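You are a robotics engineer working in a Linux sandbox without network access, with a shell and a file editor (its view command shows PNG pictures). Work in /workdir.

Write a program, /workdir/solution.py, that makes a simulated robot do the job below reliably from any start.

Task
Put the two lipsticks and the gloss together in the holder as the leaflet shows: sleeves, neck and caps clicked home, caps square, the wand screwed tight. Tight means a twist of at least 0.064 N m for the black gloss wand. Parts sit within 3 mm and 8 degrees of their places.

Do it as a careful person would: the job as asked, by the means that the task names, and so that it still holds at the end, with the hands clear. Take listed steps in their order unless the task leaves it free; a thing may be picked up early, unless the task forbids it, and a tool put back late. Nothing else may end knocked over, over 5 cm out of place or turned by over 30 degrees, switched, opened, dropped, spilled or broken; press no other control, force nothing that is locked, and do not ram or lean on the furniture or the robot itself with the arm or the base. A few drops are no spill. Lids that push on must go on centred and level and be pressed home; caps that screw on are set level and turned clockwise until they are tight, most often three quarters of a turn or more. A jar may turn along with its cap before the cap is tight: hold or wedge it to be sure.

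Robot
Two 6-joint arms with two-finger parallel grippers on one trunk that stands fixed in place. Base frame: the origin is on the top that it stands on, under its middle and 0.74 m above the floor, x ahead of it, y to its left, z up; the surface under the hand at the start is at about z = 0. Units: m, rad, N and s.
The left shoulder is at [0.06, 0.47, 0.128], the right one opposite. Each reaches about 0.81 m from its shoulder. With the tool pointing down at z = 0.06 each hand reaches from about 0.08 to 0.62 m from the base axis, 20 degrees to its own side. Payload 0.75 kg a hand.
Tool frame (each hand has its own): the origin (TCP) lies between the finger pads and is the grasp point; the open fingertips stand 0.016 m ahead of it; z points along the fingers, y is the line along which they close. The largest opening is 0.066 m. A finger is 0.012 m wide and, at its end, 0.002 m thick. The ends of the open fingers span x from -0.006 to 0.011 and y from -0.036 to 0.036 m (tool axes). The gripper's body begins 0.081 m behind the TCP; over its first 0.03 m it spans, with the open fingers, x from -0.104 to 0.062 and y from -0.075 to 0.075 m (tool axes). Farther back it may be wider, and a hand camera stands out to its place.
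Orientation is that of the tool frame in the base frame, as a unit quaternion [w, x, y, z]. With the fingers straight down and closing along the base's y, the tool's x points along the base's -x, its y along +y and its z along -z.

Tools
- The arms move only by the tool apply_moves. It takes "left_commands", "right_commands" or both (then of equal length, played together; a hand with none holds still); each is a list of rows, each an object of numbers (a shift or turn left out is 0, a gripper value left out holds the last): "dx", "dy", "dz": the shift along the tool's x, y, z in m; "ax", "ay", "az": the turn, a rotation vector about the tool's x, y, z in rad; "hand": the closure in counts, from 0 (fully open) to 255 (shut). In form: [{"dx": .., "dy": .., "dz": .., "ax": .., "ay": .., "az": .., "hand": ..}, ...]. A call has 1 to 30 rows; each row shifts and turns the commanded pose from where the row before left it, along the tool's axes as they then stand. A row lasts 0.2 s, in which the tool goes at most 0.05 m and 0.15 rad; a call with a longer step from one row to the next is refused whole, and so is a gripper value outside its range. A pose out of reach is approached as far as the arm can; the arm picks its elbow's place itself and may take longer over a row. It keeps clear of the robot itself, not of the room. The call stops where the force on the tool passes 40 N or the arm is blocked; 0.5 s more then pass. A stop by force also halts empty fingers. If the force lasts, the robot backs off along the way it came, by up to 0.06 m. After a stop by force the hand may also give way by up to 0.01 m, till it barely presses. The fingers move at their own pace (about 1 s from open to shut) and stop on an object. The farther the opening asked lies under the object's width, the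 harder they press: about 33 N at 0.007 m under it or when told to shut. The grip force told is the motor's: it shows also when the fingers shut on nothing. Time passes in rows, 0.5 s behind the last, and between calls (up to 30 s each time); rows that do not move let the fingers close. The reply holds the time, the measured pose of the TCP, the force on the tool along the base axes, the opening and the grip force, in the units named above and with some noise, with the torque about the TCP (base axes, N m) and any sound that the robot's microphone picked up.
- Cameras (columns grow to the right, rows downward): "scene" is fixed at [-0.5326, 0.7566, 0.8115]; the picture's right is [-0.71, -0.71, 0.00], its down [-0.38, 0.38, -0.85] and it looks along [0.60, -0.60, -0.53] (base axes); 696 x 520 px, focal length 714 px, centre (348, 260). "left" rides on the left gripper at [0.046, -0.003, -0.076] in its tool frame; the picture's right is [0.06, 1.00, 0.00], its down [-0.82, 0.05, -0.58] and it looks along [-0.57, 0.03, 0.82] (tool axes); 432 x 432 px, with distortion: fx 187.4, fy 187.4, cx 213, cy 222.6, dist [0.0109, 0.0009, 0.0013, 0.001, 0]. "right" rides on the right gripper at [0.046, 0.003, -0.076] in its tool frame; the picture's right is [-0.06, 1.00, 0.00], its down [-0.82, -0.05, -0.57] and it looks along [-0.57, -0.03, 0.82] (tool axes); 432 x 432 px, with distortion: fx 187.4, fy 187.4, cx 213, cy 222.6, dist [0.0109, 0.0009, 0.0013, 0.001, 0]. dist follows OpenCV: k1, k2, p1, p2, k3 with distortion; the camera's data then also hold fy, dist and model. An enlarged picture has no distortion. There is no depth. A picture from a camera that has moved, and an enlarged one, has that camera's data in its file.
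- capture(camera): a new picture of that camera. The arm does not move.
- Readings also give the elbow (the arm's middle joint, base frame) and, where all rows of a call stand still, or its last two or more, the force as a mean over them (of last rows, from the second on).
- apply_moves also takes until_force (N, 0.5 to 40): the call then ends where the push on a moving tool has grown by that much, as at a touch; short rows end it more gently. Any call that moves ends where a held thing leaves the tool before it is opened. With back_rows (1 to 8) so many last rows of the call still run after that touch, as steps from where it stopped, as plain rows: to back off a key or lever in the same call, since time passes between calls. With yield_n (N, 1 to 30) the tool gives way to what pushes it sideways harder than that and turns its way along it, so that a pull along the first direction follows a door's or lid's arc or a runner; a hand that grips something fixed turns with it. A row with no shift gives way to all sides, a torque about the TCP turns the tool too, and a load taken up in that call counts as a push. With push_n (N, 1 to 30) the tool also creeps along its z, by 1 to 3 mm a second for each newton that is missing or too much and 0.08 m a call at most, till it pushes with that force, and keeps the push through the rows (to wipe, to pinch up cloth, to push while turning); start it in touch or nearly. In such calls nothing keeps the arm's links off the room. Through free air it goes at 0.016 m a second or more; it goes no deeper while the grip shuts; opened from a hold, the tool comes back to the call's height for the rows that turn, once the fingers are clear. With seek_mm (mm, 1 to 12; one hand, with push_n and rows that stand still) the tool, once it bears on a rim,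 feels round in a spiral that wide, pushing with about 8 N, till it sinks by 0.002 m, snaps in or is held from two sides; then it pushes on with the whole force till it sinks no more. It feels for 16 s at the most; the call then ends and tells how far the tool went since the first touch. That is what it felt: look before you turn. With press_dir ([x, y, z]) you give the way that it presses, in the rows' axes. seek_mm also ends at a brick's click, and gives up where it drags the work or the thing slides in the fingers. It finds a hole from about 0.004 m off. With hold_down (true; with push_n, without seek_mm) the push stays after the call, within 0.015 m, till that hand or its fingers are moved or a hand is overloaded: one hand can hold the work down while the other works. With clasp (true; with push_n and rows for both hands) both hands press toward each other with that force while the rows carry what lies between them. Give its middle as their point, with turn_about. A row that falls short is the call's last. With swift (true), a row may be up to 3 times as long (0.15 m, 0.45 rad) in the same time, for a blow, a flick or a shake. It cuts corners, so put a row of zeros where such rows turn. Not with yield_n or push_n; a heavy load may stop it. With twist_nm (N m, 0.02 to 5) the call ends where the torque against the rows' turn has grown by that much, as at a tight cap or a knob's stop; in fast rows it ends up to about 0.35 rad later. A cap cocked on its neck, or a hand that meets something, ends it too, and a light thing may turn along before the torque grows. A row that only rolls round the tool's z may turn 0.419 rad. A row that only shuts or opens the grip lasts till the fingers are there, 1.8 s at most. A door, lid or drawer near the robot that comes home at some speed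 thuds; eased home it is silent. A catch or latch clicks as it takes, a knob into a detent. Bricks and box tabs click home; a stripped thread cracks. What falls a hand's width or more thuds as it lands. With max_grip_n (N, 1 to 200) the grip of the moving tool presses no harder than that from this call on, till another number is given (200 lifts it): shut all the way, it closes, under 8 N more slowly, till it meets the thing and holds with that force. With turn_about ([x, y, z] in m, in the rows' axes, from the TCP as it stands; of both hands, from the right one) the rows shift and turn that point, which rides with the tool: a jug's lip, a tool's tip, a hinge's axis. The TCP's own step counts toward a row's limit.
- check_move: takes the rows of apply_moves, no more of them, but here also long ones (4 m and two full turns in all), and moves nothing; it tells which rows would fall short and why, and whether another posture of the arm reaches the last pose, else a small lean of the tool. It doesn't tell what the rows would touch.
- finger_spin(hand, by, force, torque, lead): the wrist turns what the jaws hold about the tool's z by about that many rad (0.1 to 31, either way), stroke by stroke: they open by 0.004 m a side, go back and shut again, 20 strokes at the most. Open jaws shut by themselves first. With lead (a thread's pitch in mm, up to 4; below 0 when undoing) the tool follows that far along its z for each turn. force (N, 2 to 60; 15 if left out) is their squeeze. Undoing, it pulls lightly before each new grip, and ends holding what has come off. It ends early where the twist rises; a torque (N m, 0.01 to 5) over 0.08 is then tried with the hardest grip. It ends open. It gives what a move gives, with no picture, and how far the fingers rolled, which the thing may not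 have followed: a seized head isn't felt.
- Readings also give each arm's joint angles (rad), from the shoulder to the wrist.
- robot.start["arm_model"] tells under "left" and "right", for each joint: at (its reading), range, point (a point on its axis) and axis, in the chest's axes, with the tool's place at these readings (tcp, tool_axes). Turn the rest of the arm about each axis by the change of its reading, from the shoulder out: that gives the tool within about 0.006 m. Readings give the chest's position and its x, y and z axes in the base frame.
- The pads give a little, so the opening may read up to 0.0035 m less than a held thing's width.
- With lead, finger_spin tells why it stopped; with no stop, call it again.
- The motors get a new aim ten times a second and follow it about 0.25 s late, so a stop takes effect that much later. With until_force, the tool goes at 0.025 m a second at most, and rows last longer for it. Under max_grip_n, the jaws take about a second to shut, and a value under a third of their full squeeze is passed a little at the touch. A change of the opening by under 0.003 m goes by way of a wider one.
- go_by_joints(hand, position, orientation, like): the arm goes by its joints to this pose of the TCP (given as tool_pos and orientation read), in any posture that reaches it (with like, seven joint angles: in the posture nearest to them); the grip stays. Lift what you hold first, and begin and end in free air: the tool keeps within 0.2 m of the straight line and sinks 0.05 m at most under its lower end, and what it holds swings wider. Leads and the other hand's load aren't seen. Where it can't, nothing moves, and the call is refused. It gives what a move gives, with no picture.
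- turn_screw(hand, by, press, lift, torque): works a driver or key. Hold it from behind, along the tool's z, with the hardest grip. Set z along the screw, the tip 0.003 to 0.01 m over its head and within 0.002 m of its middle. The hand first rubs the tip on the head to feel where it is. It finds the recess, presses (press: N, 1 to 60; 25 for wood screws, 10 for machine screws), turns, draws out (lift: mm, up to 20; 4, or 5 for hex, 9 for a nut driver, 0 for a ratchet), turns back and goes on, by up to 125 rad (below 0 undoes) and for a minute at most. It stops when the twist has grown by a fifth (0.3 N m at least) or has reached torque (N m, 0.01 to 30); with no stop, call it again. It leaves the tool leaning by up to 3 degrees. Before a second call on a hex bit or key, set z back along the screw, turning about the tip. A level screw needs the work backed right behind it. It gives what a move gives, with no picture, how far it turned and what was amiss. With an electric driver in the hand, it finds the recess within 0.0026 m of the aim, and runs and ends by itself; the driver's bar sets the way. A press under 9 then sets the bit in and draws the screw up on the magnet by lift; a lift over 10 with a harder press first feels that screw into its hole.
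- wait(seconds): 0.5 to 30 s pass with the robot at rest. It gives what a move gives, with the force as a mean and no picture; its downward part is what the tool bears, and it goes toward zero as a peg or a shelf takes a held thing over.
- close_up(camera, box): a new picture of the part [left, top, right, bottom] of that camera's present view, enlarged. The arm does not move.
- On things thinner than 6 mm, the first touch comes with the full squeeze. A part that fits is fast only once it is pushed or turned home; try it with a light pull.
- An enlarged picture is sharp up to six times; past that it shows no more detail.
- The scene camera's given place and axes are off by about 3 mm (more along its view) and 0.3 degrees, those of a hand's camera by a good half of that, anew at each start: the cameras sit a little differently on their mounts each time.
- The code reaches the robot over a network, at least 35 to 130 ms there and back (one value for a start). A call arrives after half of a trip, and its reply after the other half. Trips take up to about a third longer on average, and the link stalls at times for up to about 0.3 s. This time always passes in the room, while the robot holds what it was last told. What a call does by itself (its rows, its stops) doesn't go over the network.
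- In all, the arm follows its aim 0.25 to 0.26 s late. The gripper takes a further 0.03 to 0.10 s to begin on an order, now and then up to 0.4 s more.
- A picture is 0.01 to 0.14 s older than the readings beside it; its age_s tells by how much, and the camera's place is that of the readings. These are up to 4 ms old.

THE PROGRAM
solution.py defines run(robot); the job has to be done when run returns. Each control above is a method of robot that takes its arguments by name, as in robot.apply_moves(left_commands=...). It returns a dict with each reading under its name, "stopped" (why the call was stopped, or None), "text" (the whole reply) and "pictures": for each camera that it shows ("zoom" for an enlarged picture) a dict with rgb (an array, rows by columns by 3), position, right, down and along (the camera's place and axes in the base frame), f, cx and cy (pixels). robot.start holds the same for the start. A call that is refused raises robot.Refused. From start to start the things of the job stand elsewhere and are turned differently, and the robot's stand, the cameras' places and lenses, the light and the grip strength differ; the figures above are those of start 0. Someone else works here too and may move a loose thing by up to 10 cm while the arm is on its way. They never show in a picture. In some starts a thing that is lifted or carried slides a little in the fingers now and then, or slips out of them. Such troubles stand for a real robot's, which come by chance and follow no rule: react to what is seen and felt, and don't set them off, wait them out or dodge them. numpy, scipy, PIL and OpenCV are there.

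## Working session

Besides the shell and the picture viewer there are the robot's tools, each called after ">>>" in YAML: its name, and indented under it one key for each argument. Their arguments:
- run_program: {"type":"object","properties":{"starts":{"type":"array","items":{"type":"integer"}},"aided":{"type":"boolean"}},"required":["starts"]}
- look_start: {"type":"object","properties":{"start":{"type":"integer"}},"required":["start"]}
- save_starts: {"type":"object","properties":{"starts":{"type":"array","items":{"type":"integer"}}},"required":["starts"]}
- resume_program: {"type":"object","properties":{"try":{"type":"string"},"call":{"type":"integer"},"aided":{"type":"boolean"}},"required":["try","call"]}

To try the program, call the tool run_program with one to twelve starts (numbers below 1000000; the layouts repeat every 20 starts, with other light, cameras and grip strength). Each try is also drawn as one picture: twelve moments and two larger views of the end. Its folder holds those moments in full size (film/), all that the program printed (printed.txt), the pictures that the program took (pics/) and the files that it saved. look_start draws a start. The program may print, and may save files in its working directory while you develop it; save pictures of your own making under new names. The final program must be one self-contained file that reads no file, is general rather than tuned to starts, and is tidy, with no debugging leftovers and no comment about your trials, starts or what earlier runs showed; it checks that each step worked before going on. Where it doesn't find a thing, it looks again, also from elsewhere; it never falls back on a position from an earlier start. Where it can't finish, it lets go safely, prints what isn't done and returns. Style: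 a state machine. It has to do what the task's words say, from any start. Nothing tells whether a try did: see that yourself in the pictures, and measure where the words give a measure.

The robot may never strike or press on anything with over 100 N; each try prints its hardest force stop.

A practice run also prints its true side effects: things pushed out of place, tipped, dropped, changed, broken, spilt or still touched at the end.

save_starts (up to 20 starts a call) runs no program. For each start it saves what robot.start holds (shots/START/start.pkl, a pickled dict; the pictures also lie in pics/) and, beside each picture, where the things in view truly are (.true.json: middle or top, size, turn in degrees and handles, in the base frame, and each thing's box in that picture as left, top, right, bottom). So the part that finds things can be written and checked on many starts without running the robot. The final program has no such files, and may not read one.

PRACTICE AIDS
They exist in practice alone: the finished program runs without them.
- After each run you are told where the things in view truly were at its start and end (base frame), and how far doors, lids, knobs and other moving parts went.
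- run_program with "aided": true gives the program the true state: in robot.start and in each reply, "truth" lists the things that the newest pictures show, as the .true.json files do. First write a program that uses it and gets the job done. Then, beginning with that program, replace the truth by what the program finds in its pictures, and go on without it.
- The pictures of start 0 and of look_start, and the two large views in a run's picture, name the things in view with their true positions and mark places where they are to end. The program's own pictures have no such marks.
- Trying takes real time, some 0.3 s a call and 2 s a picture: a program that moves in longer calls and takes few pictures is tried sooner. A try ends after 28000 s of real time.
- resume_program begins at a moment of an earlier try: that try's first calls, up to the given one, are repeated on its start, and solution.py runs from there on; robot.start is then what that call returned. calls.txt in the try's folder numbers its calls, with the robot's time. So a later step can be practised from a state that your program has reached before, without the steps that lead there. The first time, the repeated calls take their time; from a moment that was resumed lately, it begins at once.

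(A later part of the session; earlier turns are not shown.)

View /workdir/runs/043_start426/film.png

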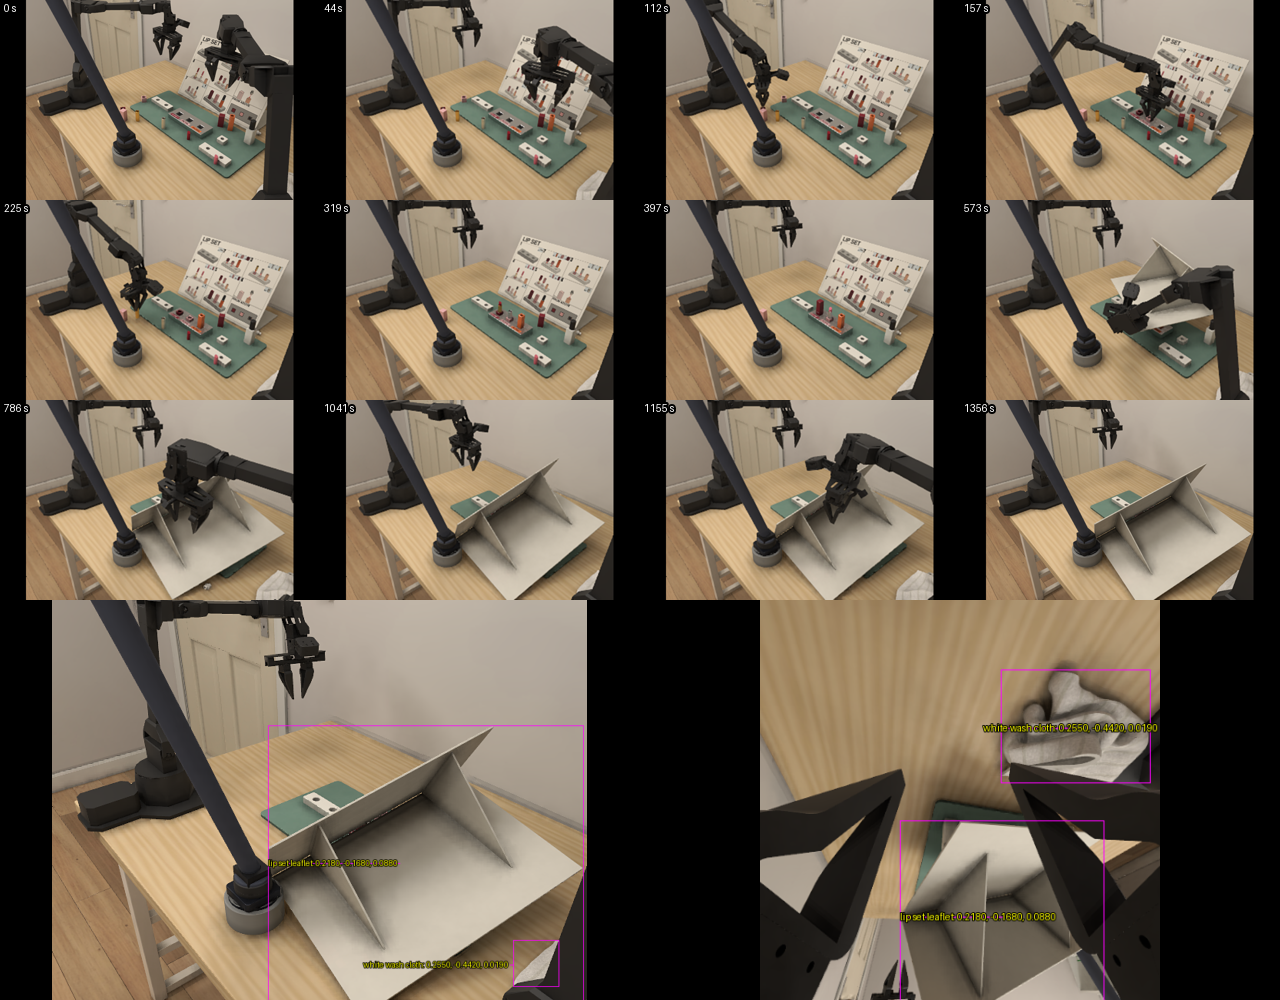

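```bash
cd /workdir; ls; wc -l src/*.py; cat src/f_scene.py
```

```text
__pycache__
data
dev
mk.sh
pics
runs
shots
solution.py
src
start0
truth_all.txt
   170 src/a_geometry.py
    93 src/b_shapes.py
   137 src/b_solids.py
   239 src/c_vision.py
    98 src/d_calibration.py
   187 src/e_arm.py
   173 src/f_scene.py
   290 src/g_finding.py
   297 src/h_planning.py
   424 src/z_job.py
  2108 total


# ---------------------------------------------------------------------------- the scene

CELL = 3 * MM
POSTS = [(0, 0, 0.052, 0.11), (0, 0, 0.025, 0.6),  # the robot's trunk and shoulders: x, y, radius and height
         *((0.06, y, radius, height) for y in (0.47, -0.47) for radius, height in ((0.105, 0.01), (0.072, 0.2)))]
KEEP_OUT = [(0.06, y, 0.102, 0.2) for y in (0.47, -0.47)]  # the room that the robot keeps free round its shoulders
CLUTTER_HEIGHT = 35 * MM
COLOURLESS = ("plain", "black")
SEATS = {  # in mm: the height of a part's foot in its seat, and how far it goes down to get there
    CASE: (18, 12), TUBE: (18, 12), SLEEVE: (24, 18), BULLET: (52, 20), CAP: (42, 46), NECK: (76, 8), WAND: (38, 60)}
CLICKING = (SLEEVE, CAP, NECK)
WAND_STAND = pose(np.array([80, -215, 16]) * MM)


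@dataclass(eq=False)
class Part:
    name: str
    solid: Solid
    colour: str
    pocket: int  # counted from the holder's middle toward its left
    pose: np.ndarray = None  # of its foot, None while it is held or lost
    views: list = field(default_factory=list)  # those that show it at this pose
    rival: np.ndarray = None  # a pose with the ends changed over that the views allow as well
    certainty: float = 0.0  # by how much the views spoke for this way round
    socket: np.ndarray = None  # the pose of the socket that it stands in, if any

    @property
    def middle(self):
        return carry(self.pose, self.solid.middle)

    @property
    def hull(self):
        return carry(self.pose, self.solid.hull)

    @property
    def depth(self):
        """How far it goes into or over what is under it."""
        return SEATS[self.solid][1] * MM

    @property
    def sunk(self):
        """How much of it its socket hides."""
        return {CAP: 0, WAND: WAND.sections[-1, 0]}.get(self.solid, self.depth)

    def put(self, T, socket=None):
        self.pose, self.views, self.rival, self.socket = T, [], None, socket


def leaflet_parts():
    """The parts, in the leaflet's order."""
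    return [Part("garnet case", CASE, "garnet", 1), Part("petal case", CASE, "petal", 0),
            Part("gloss tube", TUBE, "coral", -1),
            Part("gold sleeve", SLEEVE, "gold", 1), Part("silver sleeve", SLEEVE, "plain", 0),
            Part("garnet bullet", BULLET, "garnet", 1), Part("petal bullet", BULLET, "petal", 0),
            Part("garnet cap", CAP, "garnet", 1), Part("petal cap", CAP, "petal", 0),
            Part("wiper neck", NECK, "plain", -1), Part("gloss wand", WAND, "black", -1)]


def box_clearance(box, points):
    T, half = box
    gap = np.abs(carry(inverse(T), points)) - half
    return np.linalg.norm(np.maximum(gap, 0), axis=-1) + np.minimum(gap.max(-1), 0)


def post_clearance(points, posts=POSTS):
    return np.min([np.maximum(np.hypot(points[..., 0] - x, points[..., 1] - y) - radius, points[..., 2] - height)
                   for x, y, radius, height in posts], 0)


class Scene:
    """The fixed things on the table and the parts' last known places."""

    def __init__(self, calibration, parts):
        self.calibration, self.parts = calibration, parts
        self.leaflet = None
        self.clutter = np.zeros(2), np.ones((1, 1))

    @property
    def blocks(self):
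        board, holder = self.calibration.board, self.calibration.holder
        return [(board @ T, half) for T, half in [BOARD_SLAB, *BOARD_BLOCKS]] + [(holder @ HOLDER_BLOCK[0], HOLDER_BLOCK[1])]

    def floor(self, points, inset=0.0):
        """The height of the table, the board or a block under points that lie at least so far inside its edge."""
        x, y = points[..., 0].copy(), points[..., 1].copy()
        level = np.zeros(x.shape)
        for T, half in self.blocks:
            wide, long = (np.abs(a * x + b * y + c) < size - inset for (a, b, _, c), size in zip(inverse(T), half[:2]))
            level[wide & long] = 2 * half[2]
        return level

    def leaflet_clearance(self, points):
        x, y, z = np.moveaxis(carry(inverse(self.leaflet), points), -1, 0)
        before = (LEAFLET_LEAN * z - x) / np.hypot(1, LEAFLET_LEAN)
        return np.maximum(np.maximum(before, np.abs(y) - LEAFLET_WIDTH / 2), z - LEAFLET_HEIGHT)

    def clutter_gap(self, points):
        """How far points lie, seen from above, from the large things beside the board."""
        corner, gaps = self.clutter
        return sample(gaps, (points[..., 1::-1] - corner[::-1]) / CELL)

    def others(self, part=None):
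        return [other for other in self.parts if other is not part and other.pose is not None]

    def clearance(self, points, skip=None, floor=True):
        """How far points lie from all things but the skipped part; the clutter is soft and never quite in the way."""
        gaps = [self.leaflet_clearance(points), post_clearance(points, POSTS + KEEP_OUT)]
        gaps += [box_clearance(box, points) for box in self.blocks[not floor:]] + [points[..., 2]] * floor
        gaps += [part.solid.clearance(carry(inverse(part.pose), points)) for part in self.others(skip)]
        gaps += [np.maximum(self.clutter_gap(points), points[..., 2] - CLUTTER_HEIGHT).clip(2 * MM)]
        return np.min(gaps, 0)

    def seat(self, part):
        return self.calibration.holder @ pose((0, part.pocket * POCKET_PITCH * MM, SEATS[part.solid][0] * MM))

    def in_seat(self, part, T):
        """Whether the part, at that pose, is at least half way into its seat."""
        return distance(T, self.seat(part)) < part.depth / 2

    def vacant(self, part, T):
        """Whether the part can have that pose without lying in another thing."""
        core = carry(T, part.solid.core)
        return min(self.leaflet_clearance(core).min(), post_clearance(core * (1, 1, 0)).min()) > 0 and all(
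            other.solid.clearance(carry(inverse(other.pose), core)).min() > 0
            and part.solid.clearance(carry(inverse(T) @ other.pose, other.solid.core)).min() > 0
            for other in self.others(part))

    def lookalikes(self, view, colour):
        """The pixels of fixed things that share a part's colour."""
        mask = np.zeros(view.hidden.shape, np.uint8)
        view.cover(mask, carry(self.leaflet, [z * LEAFLET_SLOPE + (0, y, 0) for z in np.linspace(0, LEAFLET_HEIGHT, 6)
                                              for y in np.linspace(-0.5, 0.5, 9) * LEAFLET_WIDTH]))
        for x, y, radius, height in POSTS if colour in COLOURLESS else []:
            view.cover(mask, np.vstack([radius * compass(12) + (x, y, z) for z in (0, min(height, 0.12))]))
        labels = self.calibration.holder @ HOLDER_LABELS[0], HOLDER_LABELS[1]
        for T, half in self.blocks[1:] if colour == "plain" else [labels]:
            view.cover(mask, carry(T, BOX_CORNERS * half))
        return cv2.dilate(mask, np.ones((5, 5), np.uint8))

    def rested(self, solid, poses):
        """The poses moved up or down till the solid lies on what is under it."""
        points = carry_each(poses, solid.hull)
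        poses = poses.copy()
        poses[:, 2, 3] += (self.floor(points, 2.5 * MM) - points[..., 2]).max(1)
        return poses

    def find_leaflet(self, views):
        """Places the leaflet by the border between its paper and the table."""
        board = self.calibration.board
        border = LEAFLET.rows[:, :3]
        inward = 3 * MM * np.where(LEAFLET.rows[:, 3:4] == 0, LEAFLET_SLOPE, -np.sign(border) * (0, 1, 0))

        def contrast(place):
            T = board @ flat_pose(*place)
            total = 0
            for view in views:
                inside, outside = view.project(carry(T, [border + inward, border - inward]))
                paper = sample(view.tint("plain"), inside) * sample(view.tint("ground"), outside)
                total += (paper * view.shows(inside)).sum()
            return total

        place = (0.15, 0, 0)
        for xs, ys, yaws in ((np.arange(-0.03, 0.12, 0.003), [0], np.arange(-6, 7, 1.5) * DEG),
                             ([0], np.arange(-0.2, 0.2, 0.004), [0])):
            along = about_z(place[2])[:2, :2]
            place = max((place + np.r_[along @ (x, y), yaw] for x in xs for y in ys for yaw in yaws), key=contrast)
        start = board @ flat_pose(*place)
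        x, _, _ = adjust(lambda poses, reach: [Match(v, LEAFLET, T, reach) for v, T in zip(views, poses)],
                         lambda x: [inverse(v.pose) @ start @ flat_pose(*x) for v in views],
                         np.zeros(3), about_zero(5 * MM, 5 * MM, 2 * DEG), (6, 4, 3))
        self.leaflet = start @ flat_pose(*x)
```

```bash
cd /workdir; cat src/z_job.py
```

```text
# ---------------------------------------------------------------------------- the job

SURVEY = (  # the camera's x and y from the board's middle, and its heading, for the left hand
    (-0.14, 0.17, 0), (0.0, 0.17, 0), (-0.05, 0.18, -90), (-0.05, 0.37, -90), (-0.30, 0.19, 0))
WIDER_SURVEY = ((-0.12, 0.35, 0), (0.05, 0.35, 0), (-0.05, 0.25, 90), (-0.17, 0.22, -130))
SURVEY_HEIGHT = 0.3
SURVEY_BOXES = ((0, 0, 228, 228), (204, 0, 432, 228))
LOOKOUT = np.array([0.13, 0.44, 0.19])  # where the left hand waits and watches, from the board's middle
PATIENCE = 14  # how often a state may come up for one part
PLAY = 2.5 * MM  # how far above its seat a part may seem to be
SNUG = 4.5 * MM  # within this of its seat, what holds a part up is its catch
BEARING = 5.5 * MM  # a hand that stays so far behind its aim bears on something
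STEP, OVERRUN = 4.5 * MM, 3 * MM  # a step of a careful move, and how far beyond its end it aims
STROKE, THREAD_STROKES = 1.2, 12  # a stroke of the wrist in rad, and how many run the wand down its thread
THREAD_TRAVEL = 4 * MM
SLEEVE_RIM = 30 * MM  # how far above its seat a cap meets the sleeve
GUIDING_SQUEEZE, SCREWING_SQUEEZE = 3, 15  # N
TIGHT = 0.066  # N m


class Job:
    """The state machine. Each state is a method that returns the next one."""

    def __init__(self, robot):
        self.robot = robot
        self.calibration = Calibration()
        self.sounds = []  # the snaps and pops heard since work on this part began
        self.arms = [Arm(robot, name, self.calibration, self.sounds) for name in ("right", "left")]
        self.scene = Scene(self.calibration, leaflet_parts())
        self.todo = list(self.scene.parts)
        self.arm = self.arms[0]  # the arm at work
        self.move = Move()  # where its hand closes or opens next
        self.hold = None  # the part's pose in the tool frame while it is held
        self.origin = None  # where the held part was taken from
        self.misses = 0  # how often it has not gone in since
        self.strokes = 0  # how many the wand has had
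        self.visits = Counter()

    @property
    def part(self):
        return self.todo[0]

    @property
    def clicked(self):
        return self.sounds[-1:] == ["snap"]

    def run(self):
        state = self.orient
        while state:
            self.visits[state] += 1
            if self.visits[state] > PATIENCE:
                state = self.finish
            try:
                state = state()
            except (Stopped, self.robot.Refused) as trouble:
                print(f"Interrupted: {trouble}")
                state = None if state == self.finish else self.recover
        print(f"Not done: {', '.join(part.name for part in self.todo)}." if self.todo else "The set is together.")

    # ------------------------------------------------------------------------ states

    def orient(self):
        """Finds the board in the first pictures."""
        views = [arm.lens for arm in self.arms]
        for arm in self.arms:
            arm.lens.hide_fingers(arm.mount, arm.opening, 3 * MM)
        self.calibration.place_board(find_board([*views, View(self.robot.start["pictures"]["scene"])]))
        for arm in self.arms:
            arm.place_view(arm.lens)
        self.scene.leaflet = self.calibration.board @ flat_pose(BOARD_SLAB[1][0] + 15 * MM, 0, 0)
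        self.use(self.arms[1])
        return self.survey

    def survey(self):
        """Photographs the table from above and finds all parts that are not yet home."""
        wide = self.part.pose is None and self.visits[self.survey] % 2 == 0
        whole, enlarged = [], []
        for arm in sorted(self.arms, key=lambda arm: arm is not self.arm):
            self.use(arm, FULL_OPENING)
            for x, y, heading in SURVEY + WIDER_SURVEY * wide:
                R = tool_axes(arm.side * heading * DEG, 10 * DEG)
                eye = carry(self.calibration.board, (x, arm.side * y, SURVEY_HEIGHT))
                self.travel(pose(eye - R @ arm.mount[:3, 3], R))
                whole.append(arm.photograph(self.bodies()))
                enlarged += [arm.photograph(self.bodies(), box) for box in SURVEY_BOXES]
        board = self.calibration.board
        for view in whole + enlarged:
            view.pose = board @ inverse(view.board) @ view.pose
        self.scene.find_leaflet(whole + enlarged)
        for part in self.todo:
            part.put(None)
        wand, stand = self.todo[-1], board @ WAND_STAND
        score, T = in_socket(wand, stand, facing(enlarged, stand[:3, 3] + wand.solid.length * UP))
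        if score > LEAST_LIKENESS[wand.colour]:
            wand.put(T, stand)
        lost = [part for part in self.todo if part.pose is None]
        low, high = ((-0.12, -0.52), (0.68, 0.52)) if wide else board[:2, 3] + ((-0.32, -0.42), (0.24, 0.42))
        search = Search(self.scene, enlarged, low, high, [part.colour for part in lost])
        search.map_clutter()
        search.locate(lost)
        return self.choose

    def choose(self):
        """Plans the next grasp, once it is known where the next part is and which way round."""
        if not self.todo:
            return self.finish
        if self.part.pose is None:
            return self.survey
        if self.part.rival is not None and self.visits[self.inspect] < 4:
            return self.inspect
        if self.part.solid is WAND and self.scene.in_seat(self.part, self.part.pose):
            return self.screw
        self.move = Planner(self.scene, self.arms, self.part).pick()
        return self.approach if self.move.arm else self.survey

    def inspect(self):
        """Looks at one end of the part from near."""
        part = self.part
        end = (part.pose, part.rival)[self.visits[self.inspect] % 2][:3, 2] * (1, 1, 0)
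        side = unit(end + 0.2 * unit((0, np.sign(part.middle[1]), 0) - part.middle * (1, 0, 0)))
        move = viewpoint(self.scene, self.arms, part, unit(side + 0.7 * UP))
        if move.arm:
            self.use(move.arm)
            self.travel(move.tool)
            before, view = part.pose, self.look(part.hull)
            if not refind(self.scene, part, [view]):
                return self.survey
            view.pose = shifted(view.pose, carry(before, part.solid.middle) - part.middle)
            place_part(self.scene, part, before, [view, *part.views])
        return self.choose

    def approach(self):
        """Brings the open hand over the part and aims it by a fresh look."""
        part, move = self.part, self.move
        self.use(move.arm, move.opening)
        self.travel(move.hover)
        before, view = part.pose, self.look(part.hull)
        if not refind(self.scene, part, [view]):
            move.arm.failures.append(move.arm.joints(move.tool))
            return self.survey
        if part.socket is None and reversed_in(self.scene, part, view):
            return self.choose
        move.tool = spun_like(part.solid, part.pose, before) @ inverse(before) @ move.tool
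        return self.grasp

    def grasp(self):
        """Closes on the part, checks the width between the pads and lifts."""
        arm, part = self.arm, self.part
        if not self.reach_down():
            return self.withdraw
        hold = squared(part.solid, inverse(arm.tool) @ part.pose)
        arm.set_opening(0)
        if not grips(arm, part.solid, hold):
            return self.withdraw
        socket, rise = part.socket, (self.scene.floor(part.hull) - part.hull[:, 2]).max() + HOVER
        self.hold, self.origin, self.misses = hold, part.pose, 0
        part.put(None)
        if socket is None:
            arm.move(backed_off(arm.tool, rise))
        elif distance(socket, self.scene.seat(part)) < PLAY:
            return self.insert
        else:
            self.draw_out(rise)
        return self.bring

    def bring(self):
        """Takes the part over its seat or over a free spot, and looks at how it lies in the hand."""
        arm, part = self.arm, self.part
        reluctance = 3 * DETOUR * (self.misses > 1 and part.solid is not WAND)
        move, seating = Planner(self.scene, self.arms, part).place(arm, self.hold, reluctance)
        if not move.arm:
            move = Move(0, arm, self.origin @ inverse(self.hold), self.move.opening, HOVER)
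        self.move, planned = move, self.hold
        self.travel(move.hover)
        points = np.vstack([carry(arm.tool @ planned, part.solid.hull), carry(move.tool @ planned, part.depth * UP)])
        views = [self.look(points), self.watch(points)]
        if arm.empty:
            return self.recover
        self.hold = seen_hold(part, planned, arm, views)
        if distance(self.hold, planned) > 6 * MM or angle_between(self.hold[:3, 2], planned[:3, 2]) > 6 * DEG:
            return self.bring
        move.tool = move.tool @ planned @ inverse(self.hold)
        return self.insert if seating else self.set_down

    def set_down(self):
        """Stands or lays the part on the free spot, to take it anew from there."""
        self.line_up(0)
        self.lower(-OVERRUN)
        self.part.put(self.scene.rested(self.part.solid, (self.move.tool @ self.hold)[None])[0])
        if self.misses:
            self.part.certainty = 0
        self.release()
        return self.choose

    def insert(self):
        """Lowers the part into its seat."""
        part = self.part
        seat = spun_like(part.solid, self.scene.seat(part), self.arm.tool @ self.hold)
        self.move.tool, self.move.rise = seat @ inverse(self.hold), part.depth + HOVER * 2 / 3
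        self.line_up(part.depth)
        if part.solid is WAND:
            return self.feed if self.lower(part.depth / 2) else self.lift_off
        if part.solid is CAP and self.lower(SLEEVE_RIM + STEP):
            self.line_up(SLEEVE_RIM)
        self.lower(-OVERRUN)
        if self.height > SNUG and not self.clicked:
            self.arm.feel_for_hole(-UP)
        if self.height > SNUG and not self.clicked:
            return self.lift_off
        return self.press if part.solid in CLICKING else self.check

    def feed(self):
        """Lets the wand the rest of the way down, in a grip so light that the neck guides it."""
        self.arm.set_opening(0, GUIDING_SQUEEZE)
        self.lower(MM)
        return self.check

    def press(self):
        """Presses the part home, harder and harder till it clicks or slips aside."""
        for _ in range(6):
            if self.clicked:
                break
            if np.linalg.norm(self.offset[:2]) > 3 * MM:
                return self.lift_off
            self.arm.press((self.arm.tool @ self.hold)[:3, 3], 4)
        return self.check

    def lift_off(self):
        """Lifts a part that has not gone in, to aim it anew."""
        self.misses += 1
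        self.arm.rest()
        self.draw_out(self.move.rise - self.height)
        return self.bring

    def check(self):
        """Lets go of the part and looks whether it stands in its seat."""
        part = self.part
        seat = spun_like(part.solid, self.scene.seat(part), self.arm.tool @ self.hold)
        part.put(seat, seat)
        self.release()
        seen = self.sees_seated()
        if self.clicked:
            part.put(seat, seat)
        elif not seen:
            return self.survey
        elif part.solid in CLICKING or part.pose[2, 3] > seat[2, 3] + PLAY:
            return self.choose
        return self.screw if part.solid is WAND else self.advance

    def screw(self):
        """Runs the wand down its thread, and goes on till it resists with the twist that counts as tight."""
        self.move = screwing_grasp(self.scene, self.arms, self.part)
        self.use(self.move.arm, self.move.opening)
        self.travel(self.move.hover)
        self.look(self.part.hull)
        if not self.reach_down():
            return self.withdraw
        for _ in range(max(THREAD_STROKES - self.strokes, 2)):
            self.stroke()
        resists = not self.stroke(twist_nm=TIGHT)
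        self.stroke()
        self.arm.move(self.move.hover)
        if self.sounds[-1:] == ["pop"]:
            print("The wiper neck has come loose.")
            return self.finish
        if not self.sees_seated():
            return self.survey
        sunk = (self.part.socket - self.part.pose)[2, 3] > THREAD_TRAVEL / 2
        return self.advance if resists and sunk else self.screw

    def advance(self):
        """Goes on to the next part."""
        self.todo.pop(0)
        for record in (self.visits, self.sounds, *(arm.failures for arm in self.arms)):
            record.clear()
        return self.choose

    def withdraw(self):
        """Backs off from a grasp that went wrong."""
        self.arm.failures.append(self.arm.joints(self.move.tool))
        self.arm.rest()
        self.arm.set_opening(self.move.opening)
        self.arm.move(self.move.hover)
        return self.survey if self.visits[self.withdraw] % 3 == 0 else self.choose

    def recover(self):
        """Gets clear after a stop, with the part if it is still in the hand."""
        arm = self.arm
        arm.read(self.robot.wait(seconds=1))
        arm.anchor()
        if self.hold is not None and self.scene.in_seat(self.part, arm.tool @ self.hold):
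            return self.check
        if self.move.arm is arm:
            arm.failures.append(arm.joints(self.move.tool))
        if self.hold is not None and not arm.empty:
            self.draw_out(self.part.depth + HOVER)
            return self.bring
        self.hold = None
        arm.set_opening(max(arm.opening, self.move.opening))
        arm.move(backed_off(arm.tool, 2 * HOVER))
        return self.choose

    def finish(self):
        """Puts back what the hand holds and takes the hands away."""
        if self.hold is not None:
            self.move = Move(0, self.arm, self.origin @ inverse(self.hold), self.move.opening, 4 * HOVER)
            self.travel(self.move.hover)
            self.line_up(0)
            self.lower(-OVERRUN)
            self.release()
        self.park()

    # ------------------------------------------------------------------------ steps that the states share

    def bodies(self):
        held = [] if self.hold is None else [carry(self.arm.tool @ self.hold, self.part.solid.hull)]
        return held + [part.hull for part in self.scene.others()]

    def look(self, points):
        """An enlarged view of some points from the hand at work, once a whole view has placed that hand."""
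        self.arm.photograph(self.bodies())
        return self.arm.zoom_at(points, self.bodies(), 60)

    def watch(self, points):
        """An enlarged view of some points from the hand that waits, less what stands before them."""
        watcher, hand = self.arms[self.arm is self.arms[0]], hand_bodies(self.arm)
        view = watcher.zoom_at(points, self.bodies() + hand)
        eye = view.pose[:2, 3]
        reach = np.linalg.norm(points[:, :2] - eye, axis=1).min() - 10 * MM
        nearer = [part.hull for part in self.scene.others(self.part) if np.linalg.norm(part.middle[:2] - eye) < reach]
        view.hide(hand + nearer, 2)
        return view

    def sees_seated(self):
        """Measures the part's pose in its seat with both hands' cameras; false if it is not there."""
        return refind(self.scene, self.part, [self.look(self.part.hull), self.watch(self.part.hull)])

    def travel(self, goal):
        load = () if self.hold is None else carry(self.hold, self.part.solid.hull)
        self.arm.follow(route(self.scene, self.arm, goal, load))

    def park(self):
        """Takes the hand at work aside, to where its camera sees the holder."""
        place = carry(self.calibration.board, LOOKOUT * (1, self.arm.side, 1))
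        x, y, _ = self.calibration.holder[:3, 3] - place
        self.travel(pose(place, tool_axes(np.arctan2(y, x), 10 * DEG)))
        self.arm.photograph(self.bodies())

    def use(self, arm, opening=None):
        """Makes an arm the one at work, after the other has made way."""
        if arm is not self.arm:
            self.park()
            self.arm = arm
        if opening is not None and abs(opening - arm.opening) > MM:
            arm.set_opening(opening)

    def reach_down(self):
        """Goes from above to the planned pose with the fingers open; false if something is in the way."""
        arm, goal = self.arm, self.move.tool
        arm.settle(self.move.hover, 1.2 * MM, FINGER_TIP, height=0.5, tries=2)
        arm.move(goal, step=8 * MM)
        if arm.miss(goal, PAD) < BEARING:
            arm.settle(goal, MM, PAD)
        return arm.miss(goal, PAD) < 3 * MM

    @property
    def offset(self):
        """Where the held part is, from its planned place."""
        return ((self.arm.tool - self.move.tool) @ self.hold)[:3, 3]

    @property
    def height(self):
        return self.offset[2]

    def line_up(self, depth):
        """Brings the held part exactly over its planned place, a little higher than it has to go down."""
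        goal = shifted(self.move.tool, min(depth + 4 * MM, self.height + 7 * MM) * UP)
        self.arm.move(goal, step=8 * MM)
        self.arm.settle(goal, 0.7 * MM, self.hold[:3, 3], height=0.25, tries=5)

    def lower(self, height):
        """Lowers the held part in small steps to a height over its planned place; false if it clicks or bears before."""
        for level in np.arange(height, self.height - STEP / 2, STEP)[::-1]:
            self.arm.follow([self.arm.joints(shifted(self.move.tool, level * UP))], learn=False)
            if self.height - level > BEARING or self.clicked:
                return False
        return True

    def draw_out(self, rise):
        """Lifts the held part in small steps, feeling for the way out where it catches."""
        arm, start = self.arm, self.arm.tool
        for level in np.arange(STEP, rise + STEP, STEP):
            if level > (arm.tool - start)[2, 3]:
                arm.follow([arm.joints(shifted(start, level * UP))], learn=False)
            if level > (arm.tool - start)[2, 3] + BEARING:
                arm.feel_for_hole(UP)

    def release(self):
        arm = self.arm
        arm.rest()
        arm.set_opening(self.move.opening)
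        rise = carry(arm.tool @ self.hold, self.part.solid.hull)[:, 2].max() + HOVER - carry(arm.tool, FINGER_TIP)[2]
        self.hold = None
        arm.move(backed_off(arm.tool, rise))

    def stroke(self, **limit):
        """Turns the wand by one stroke of the wrist, which is well centred first; false if the limit ends it."""
        arm, goal = self.arm, self.move.tool
        arm.settle(goal, 1.2 * MM, PAD, height=0.4)
        arm.rest()
        arm.set_opening(0, SCREWING_SQUEEZE)
        if not grips(arm, WAND, inverse(goal) @ self.part.pose):
            raise Stopped("the wand is not between the pads")
        whole = arm.roll(STROKE, 6 if limit else 4, **limit)
        arm.set_opening(self.move.opening)
        arm.roll(arm.linkage.sense * (arm.joints(goal) - arm.q)[5], 4)
        self.strokes += 1
        return whole


def run(robot):
    Job(robot).run()
```

```bash
cd /workdir; cat src/a_geometry.py src/b_shapes.py src/b_solids.py
```

```text
"""Puts the two lipsticks and the gloss together in their holder.

The hands' cameras calibrate both arms against the work board and find the parts by fitting
models of them to edges and colours. A state machine then takes the parts in the leaflet's order:
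it looks, plans a grasp, picks, stands a part up or passes it on where needed, inserts it and
checks the result.
"""
import copy
import itertools
import re
from collections import Counter
from dataclasses import dataclass, field
from functools import cached_property

import cv2
import numpy as np
from scipy import ndimage
from scipy.spatial.transform import Rotation

MM = 1e-3
DEG = np.pi / 180
UP = np.array([0.0, 0.0, 1.0])


# ---------------------------------------------------------------------------- poses

def dot(a, b):
    return np.einsum("...i,...i", a, b)


def unit(v):
    return v / np.sqrt(dot(v, v) + 1e-24)[..., None]


def turn(vector):
    """The rotation matrix of a rotation vector."""
    return cv2.Rodrigues(np.asarray(vector, float))[0]


def turn_vector(R):
    return Rotation.from_matrix(R).as_rotvec()


def about_axis(angle, first, second):
    R = np.tile(np.eye(3), np.shape(angle) + (1, 1))
    R[..., first, first] = R[..., second, second] = np.cos(angle)
    R[..., second, first] = np.sin(angle)
    R[..., first, second] = -R[..., second, first]
    return R


def about_z(angle):
    return about_axis(angle, 0, 1)


def about_y(angle):
    return about_axis(angle, 2, 0)


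def pose(position=(0, 0, 0), R=np.eye(3)):
    """A pose, or a stack of them."""
    T = np.tile(np.eye(4), np.broadcast_shapes(np.shape(position)[:-1], R.shape[:-2]) + (1, 1))
    T[..., :3, 3], T[..., :3, :3] = position, R
    return T


def inverse(T):
    return np.linalg.inv(T)


def carry(T, points):
    return (np.reshape(points, (-1, 3)) @ T[:3, :3].T + T[:3, 3]).reshape(np.shape(points))


def carry_each(poses, points):
    """The points under each of a stack of poses."""
    return points @ poses[:, :3, :3].transpose(0, 2, 1) + poses[:, None, :3, 3]


def nudged(T, step):
    """The pose shifted and turned along its own axes by six numbers."""
    return T @ pose(step[:3], turn(step[3:6]))


def shifted(T, shift):
    return pose(T[:3, 3] + shift, T[:3, :3])


def between(A, B, share):
    swing = turn_vector(A[:3, :3].T @ B[:3, :3])
    return pose(A[:3, 3] + share * (B[:3, 3] - A[:3, 3]), A[:3, :3] @ turn(share * swing))


def flat_pose(x, y, yaw):
    return pose((x, y, 0), about_z(yaw))


def distance(A, B):
    return np.linalg.norm(A[:3, 3] - B[:3, 3])


def angle_between(a, b):
    return np.arccos(np.clip(a @ b, -1, 1))


def wrapped(angle, period=2 * np.pi):
    return (angle + period / 2) % period - period / 2


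def tool_axes(heading, tilt=0.0):
    """Fingers down, the camera looking along the heading; a tilt swings the fingers that way."""
    return about_z(heading) @ about_y(np.pi - tilt)


# ---------------------------------------------------------------------------- arm geometry

UPPER_ARM, FOREARM, HAND_LENGTH, ELBOW_CRANK = 0.3059, 0.3, 0.1998, 0.196
JOINT_LOW = np.array([-2.0, -1.6, 0.5, -2.4, 0.3, -2.9])
JOINT_HIGH = np.array([2.6, 1.15, 2.9, 2.4, 2.12, 2.9])


class Linkage:
    """Waist, shoulder, elbow, forearm roll, wrist pitch and wrist roll of one arm."""

    def __init__(self, shoulder):
        self.shoulder = np.asarray(shoulder)
        self.sense = -np.sign(shoulder[1])

    def links(self, q):
        """The elbow, the wrist, the forearm's axes and the tool's axes, for joint angles or a stack of them."""
        q = np.moveaxis(q, -1, 0)
        waist = about_z(self.sense * q[0])
        forearm = waist @ about_y(q[1] + q[2])
        elbow = self.shoulder + UPPER_ARM * (waist @ about_y(q[1] + ELBOW_CRANK))[..., 2]
        tool = forearm @ about_z(self.sense * q[3]) @ about_y(q[4]) @ about_z(self.sense * q[5])
        return elbow, elbow + FOREARM * forearm[..., 2], forearm, tool

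    def tool(self, q):
        _, wrist, _, axes = self.links(q)
        return pose(wrist + HAND_LENGTH * axes[..., 2], axes)

    def joints(self, T):
        """The joint angles for a tool pose or a stack of them; out of reach, those of the stretched arm."""
        x, y, z = np.moveaxis(T[..., :3, 3] - HAND_LENGTH * T[..., :3, 2] - self.shoulder, -1, 0)
        span, azimuth, lean = np.sqrt(x * x + y * y + z * z), np.arctan2(y, x), np.arctan2(np.hypot(x, y), z)
        excess = UPPER_ARM ** 2 - FOREARM ** 2
        upper = lean - np.arccos(np.clip((span ** 2 + excess) / (2 * UPPER_ARM * span), -1, 1)) - ELBOW_CRANK
        fore = lean + np.arccos(np.clip((span ** 2 - excess) / (2 * FOREARM * span), -1, 1))
        M = about_y(-fore) @ about_z(-azimuth) @ T[..., :3, :3]
        return np.stack([self.sense * azimuth, upper, fore - upper,
                         self.sense * np.arctan2(M[..., 1, 2], M[..., 0, 2]), np.arccos(np.clip(M[..., 2, 2], -1, 1)),
                         self.sense * np.arctan2(M[..., 2, 1], -M[..., 2, 0])], -1)

    def torques(self, q, point, force):
        """The joint torques that a force at a point of the hand makes."""
        elbow, wrist, forearm, tool = self.links(q)
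        pitch_axis = (forearm @ about_z(self.sense * q[3]))[:, 1]
        axes = np.array([self.sense * UP, forearm[:, 1], forearm[:, 1],
                         self.sense * forearm[:, 2], pitch_axis, self.sense * tool[:, 2]])
        origins = np.array([self.shoulder, self.shoulder, elbow, wrist, wrist, wrist])
        return (np.cross(point - origins, force) * axes).sum(1)

    def weight(self, q):
        """The joint torques of the arm's own weight."""
        elbow, wrist, forearm, tool = self.links(q)
        outward = np.cross(forearm[:, 1], UP)
        load = self.torques(q, wrist + tool @ (-0.01, 0, 0.075), -8.8 * UP)
        load[1:3] += 1.0 * forearm[:, 2] @ outward
        load[1] += 11.6 * (elbow - self.shoulder) @ outward
        return load


# ---------------------------------------------------------------------------- shapes

GREEN_INSIDE, GREEN_OUTSIDE, PAPER_INSIDE = (-1, 1, 0), (1, -1, 0), (-0.6, 0, 1)
BRIGHT_INSIDE, DARK_INSIDE, RED_INSIDE = (0.3, 0.1, 0.2), (-0.2, -0.2, -0.2), (1, -0.5, -0.5)


def rectangle_edges(x, y, z, size_x, size_y, step, corner, contrast):
    """Rows of point, tangent and contrast round a level rectangle; lengths in mm."""
    rows = []
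    for nx, ny in ((1, 0), (0, 1), (-1, 0), (0, -1)):
        half = (size_y if nx else size_x) / 2 - corner
        for s in np.linspace(-half, half, max(2, int(2 * half / step) + 1)):
            point = (x + nx * size_x / 2 - ny * s, y + ny * size_y / 2 + nx * s, z)
            rows.append([*np.multiply(point, MM), -ny, nx, 0, *contrast])
    return rows


def circle_edges(x, y, z, radius, contrast):
    return [[(x + radius * np.cos(a)) * MM, (y + radius * np.sin(a)) * MM, z * MM,
             -np.sin(a), np.cos(a), 0, *contrast] for a in np.arange(12) * np.pi / 6]


class Drawing:
    """Fixed edges with a known change of colour across them; the first rows are the bold ones."""

    def __init__(self, bold, fine=()):
        self.rows = np.array([*bold, *fine], float)
        self.bold = len(bold)

    def edges(self, eye, coarse):
        rows = self.rows[:self.bold] if coarse else self.rows
        return rows[:, :3], rows[:, 3:6], rows[:, 6:]


def block(x, y, top, size_x, size_y):
    """A box that stands on the table, as its pose and half sizes; lengths in mm."""
    return pose(np.array([x, y, top / 2]) * MM), np.array([size_x, size_y, top]) * MM / 2


BOX_CORNERS = np.array(list(itertools.product((-1, 1), repeat=3)))
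BOARD_TOP, HOLDER_TOP = 8 * MM, 30 * MM
BOARD_SLAB = block(0, 0, 8, 240, 540)
BOARD_BLOCKS = [block(0, 182, 24, 34, 116), block(-75, -182, 24, 34, 116), block(5, -152, 24, 30, 30),
                block(80, -215, 70, 28, 28)]
BOARD = Drawing(
    rectangle_edges(0, 0, 7.2, 240, 539.8, 10, 15, GREEN_INSIDE)
    + rectangle_edges(0, 182, 24, 34.1, 116, 6, 4, BRIGHT_INSIDE)
    + rectangle_edges(-75, -182, 24, 34.1, 116, 6, 4, BRIGHT_INSIDE)
    + rectangle_edges(5, -152, 24, 30.1, 30.1, 6, 4, BRIGHT_INSIDE),
    [row for x, y, radius in ((0, 153, 8.45), (0, 211, 8.45), (-75, -153, 6.6), (-75, -211, 6.6), (5, -152, 6.6))
     for row in circle_edges(x, y, 24, radius, DARK_INSIDE)])

HOLDER_ON_BOARD = np.array([-10 * MM, 0, 0])
HOLDER_BLOCK = block(0, 0, 30, 70, 184)
HOLDER_LABELS = pose(np.array([-25, 0, 30]) * MM), np.array([7, 83, 0]) * MM
POCKET_PITCH = 58
HOLDER = Drawing(
    rectangle_edges(0, 0, 30, 70, 184.2, 4, 4, GREEN_OUTSIDE),
    [row for k, mouth in ((1, 24.1), (0, 24.1), (-1, 21.3))
     for row in rectangle_edges(0, k * POCKET_PITCH, 30, mouth, mouth, 5, 4, DARK_INSIDE)
     + rectangle_edges(-25, k * POCKET_PITCH, 30, 13.2, 47.4, 3, 2, RED_INSIDE)])

LEAFLET_WIDTH, LEAFLET_HEIGHT, LEAFLET_LEAN = 420 * MM, 265 * MM, 0.51
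LEAFLET_SLOPE = np.array([LEAFLET_LEAN, 0, 1])
LEAFLET = Drawing(
    [[2 * MM, y, 2 * MM, 0, -1, 0, *PAPER_INSIDE] for y in np.linspace(-0.2, 0.2, 41)]
    + [[*(z * LEAFLET_SLOPE + (0, side * LEAFLET_WIDTH / 2, 0)), *(-side * unit(LEAFLET_SLOPE)), *PAPER_INSIDE]
       for z in np.linspace(0.006, 0.06, 10) for side in (1, -1)])

FINGER_TIP = np.array([3.6, 0, 16]) * MM
FULL_OPENING = 66 * MM


def finger_section(back, opening):
    """The corners of the +y finger's section, that many mm behind its tip: outer, then inner."""
    near, far = 8.5 + 0.2 * back, -1.3 - 0.36 * back
    inner, outer = 0.1 * back, min(2.25 + 0.44 * back, 25)
    corners = np.array([[near, outer], [far, outer], [far, inner], [near, inner]])
    return np.c_[corners, np.full(4, 16 - back)] * MM + (0, opening / 2, 0)


def finger_drawing(opening):
    """The fingertips' outline as the hand's own camera sees it."""
    tip, root = finger_section(0, opening), finger_section(24, opening)
    rows = []
    for start, end, count in ((root[0], tip[0], 10), (tip[3], tip[2], 5), (tip[2], root[2], 10)):
        for share in np.linspace(0.15, 0.85, count):
            point, tangent = start + share * (end - start), unit(end - start)
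            rows.append([*point, *tangent, *DARK_INSIDE])
            rows.append([*point * (1, -1, 1), *tangent * (-1, 1, -1), *DARK_INSIDE])
    return Drawing(rows)


class Solid:
    """A part's shape: sections (bottom, top, width) along z from its foot, in mm, square or round.

    bores are the widths and heights of its openings, slant is the slope of a cut top,
    ridges are the heights of a thread's turns, and lying are the tilts at which it rests on its side.
    """

    def __init__(self, sections, square=False, bores=(), slant=0.0, ridges=(), lying=(90,)):
        self.sections = np.array(sections, float) * MM
        self.square, self.slant, self.rests = square, slant, np.array([0, 180, *lying]) * DEG
        self.length, self.width = self.sections[:, 1].max(), self.sections[:, 2].max()
        rows = [[*(self.sections[-1, 2] / 2 * out + z * MM * UP), *np.cross(UP, out), *out, *out, 3 * MM, 0.5]
                for z in ridges for out in compass(12)]
        self.texture, flanks = len(rows), []
        for bottom, top, width in self.sections:
            rows += (self.box_rows if square else self.rim_rows)(bottom, top, width / 2)
            heights, step = spaced(bottom, top - slant * width / 2, 5 * MM)
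            flanks += [(z, width / 2, side, step) for z in heights for side in (1, -1) if not square]
        self.bores = np.reshape(bores, (-1, 2)) * MM
        for width, z in self.bores:
            radius, facing = width / 2, UP if z > 0 else -UP
            rows += [[*(radius * out + z * UP), *np.cross(UP, out), *facing, *facing, radius * np.pi / 6, 2.2]
                     for out in compass(12)]
        self.rows, self.flanks = np.array(rows), np.array(flanks).reshape(-1, 4)
        self.skin, self.hull = self.surface(4 * MM), self.surface(12 * MM)
        self.core = np.array([0.3 * width * out + z * UP for bottom, top, width in self.sections if width > 8 * MM
                              for z in spaced(bottom, top - slant * width / 2, 12 * MM)[0] for out in compass(4)])
        self.middle = (self.core[0, 2] + self.core[-1, 2]) / 2 * UP

    @staticmethod
    def box_rows(bottom, top, half):
        """Rows of point, tangent, both faces' normals, length and weight as an inner edge."""
        rows = []
        for out in compass(4):
            along = np.cross(UP, out)
            places, step = spaced(-half + MM, half - MM, 5 * MM)
            rows += [[*((half - EDGE_ROUNDING) * out + s * along + (z - EDGE_ROUNDING * facing) * UP), *along, *out,
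                      *(facing * UP), step, 0.4] for s in places for z, facing in ((bottom, -1), (top, 1))]
            heights, step = spaced(bottom + MM, top - MM, 6 * MM)
            rows += [[*((half - EDGE_ROUNDING) * (out + along) + z * UP), *UP, *out, *along, step, 0.3] for z in heights]
        return rows

    def rim_rows(self, bottom, top, radius):
        rows = []
        for out in compass(12):
            along = np.cross(UP, out)
            rows.append([*(radius * out + bottom * UP), *along, *out, *-UP, radius * np.pi / 6, 0.5])
            rows.append([*(radius * out + (top + self.slant * radius * (out[0] - 1)) * UP),
                         *unit(along + self.slant * along[0] * UP), *out, *unit(UP - (self.slant, 0, 0)),
                         radius * np.pi / 6, 0.5])
        return rows

    def above(self, height):
        """The same solid, showing only above that height on its axis."""
        upper = copy.copy(self)
        upper.rows, upper.core = self.rows[self.rows[:, 2] > height], self.core[self.core[:, 2] > height]
        upper.flanks = self.flanks[self.flanks[:, 0] > height]
        return upper

    def outline(self, eyes):
        """For eyes in the part's frame: the edges' points, tangents and seen lengths, and which are outline."""
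        count = len(eyes)
        sight = unit(eyes[:, None] - self.rows[:, :3])
        first, second = dot(sight, self.rows[:, 6:9]), dot(sight, self.rows[:, 9:12])
        inner = np.minimum(first, second) > 0
        weights = np.clip(8 * np.maximum(first, second), 0, 1) * np.where(inner, self.rows[:, 13], 1)
        weights *= self.rows[:, 12] * np.sqrt(1.0001 - dot(sight, self.rows[:, 3:6]) ** 2)
        points, tangents = (np.broadcast_to(self.rows[:, k:k + 3], sight.shape) for k in (0, 3))
        if not self.square:
            z, radius, side, step = self.flanks.T
            reach = np.maximum(np.hypot(eyes[:, :1], eyes[:, 1:2]), radius)
            bearing = np.arctan2(eyes[:, 1:2], eyes[:, :1]) + side * np.arccos(radius / reach)
            flank = np.stack([radius * np.cos(bearing), radius * np.sin(bearing), np.tile(z, (count, 1))], 2)
            points = np.concatenate([points, flank], 1)
            tangents = np.concatenate([tangents, np.broadcast_to(UP, flank.shape)], 1)
            weights = np.c_[weights, step * (reach - radius) / np.hypot(reach, eyes[:, 2:] - z)]
            inner = np.c_[inner, np.zeros(flank.shape[:2], bool)]
        if len(self.sections) > 1:
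            ray = eyes[:, None] - points
            for bottom, top, width in self.sections:
                for level in (bottom, top):
                    share = (level - points[..., 2]) / (ray[..., 2] + 1e-9)
                    x, y = (points[..., k] + share * ray[..., k] for k in (0, 1))
                    weights *= (share < 1e-4) | (x * x + y * y > (width / 2 - 0.4 * MM) ** 2)
        return points, tangents, weights, ~inner

    def edges(self, eye, coarse):
        points, tangents, weights, outer = (a[0] for a in self.outline(eye[None]))
        seen = (weights > 0.7 * MM) & (outer | (not coarse))
        seen[:self.texture] = False
        return points[seen], tangents[seen], None

    def surface(self, step):
        """Points all over the surface, about that far apart."""
        points = []
        for bottom, top, width in self.sections:
            ring = compass(8 * int(np.pi * width / step / 8 + 1)) * width / 2
            if self.square:
                ring *= width / 2 / np.abs(ring).max(1, keepdims=True)
            tops = top + self.slant * (ring[:, :1] - width / 2)
            points += [ring + (bottom + share * (tops - bottom)) * UP
                       for share in np.linspace(0, 1, int((top - bottom) / step) + 2)]
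            points += [ring[::2] / 2 + z * UP for z in (bottom, top - self.slant * width / 2)]
        return np.vstack(points)

    def clearance(self, points):
        """How far points in the part's frame lie outside it."""
        side = np.abs(points[..., :2]).max(-1) if self.square else np.linalg.norm(points[..., :2], axis=-1)
        gaps = []
        for bottom, top, width in self.sections:
            a, b = side - width / 2, np.abs(points[..., 2] - (bottom + top) / 2) - (top - bottom) / 2
            gaps.append(np.hypot(np.maximum(a, 0), np.maximum(b, 0)) + np.minimum(np.maximum(a, b), 0))
        return np.min(gaps, 0)


def spaced(low, high, step):
    """The middles of equal pieces of a range, and their length."""
    count = max(2, round((high - low) / step))
    return low + (np.arange(count) + 0.5) * (high - low) / count, (high - low) / count


def compass(count):
    angles = np.arange(count) * 2 * np.pi / count
    return np.stack([np.cos(angles), np.sin(angles), np.zeros(count)], 1)


EDGE_ROUNDING = 0.2 * MM
CASE = Solid([(0, 24, 22)], square=True, bores=[(16.4, 24)])
TUBE = Solid([(0, 66, 19)], square=True, bores=[(12.9, 66)])
SLEEVE = Solid([(0, 48, 15.7)], bores=[(13.5, 48)])
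BULLET = Solid([(0, 36, 11.8)], slant=0.62)
CAP = Solid([(0, 51, 22)], square=True, bores=[(17.5, 0)])
NECK = Solid([(0, 8, 12), (8, 12, 18), (12, 22, 12.4)], bores=[(7, 0), (9.9, 22)], ridges=(15, 17.5, 20),
             lying=[105])
WAND = Solid([(0, 10, 5), (10, 54, 3.4), (54, 88, 19)], lying=(83, 90))
```

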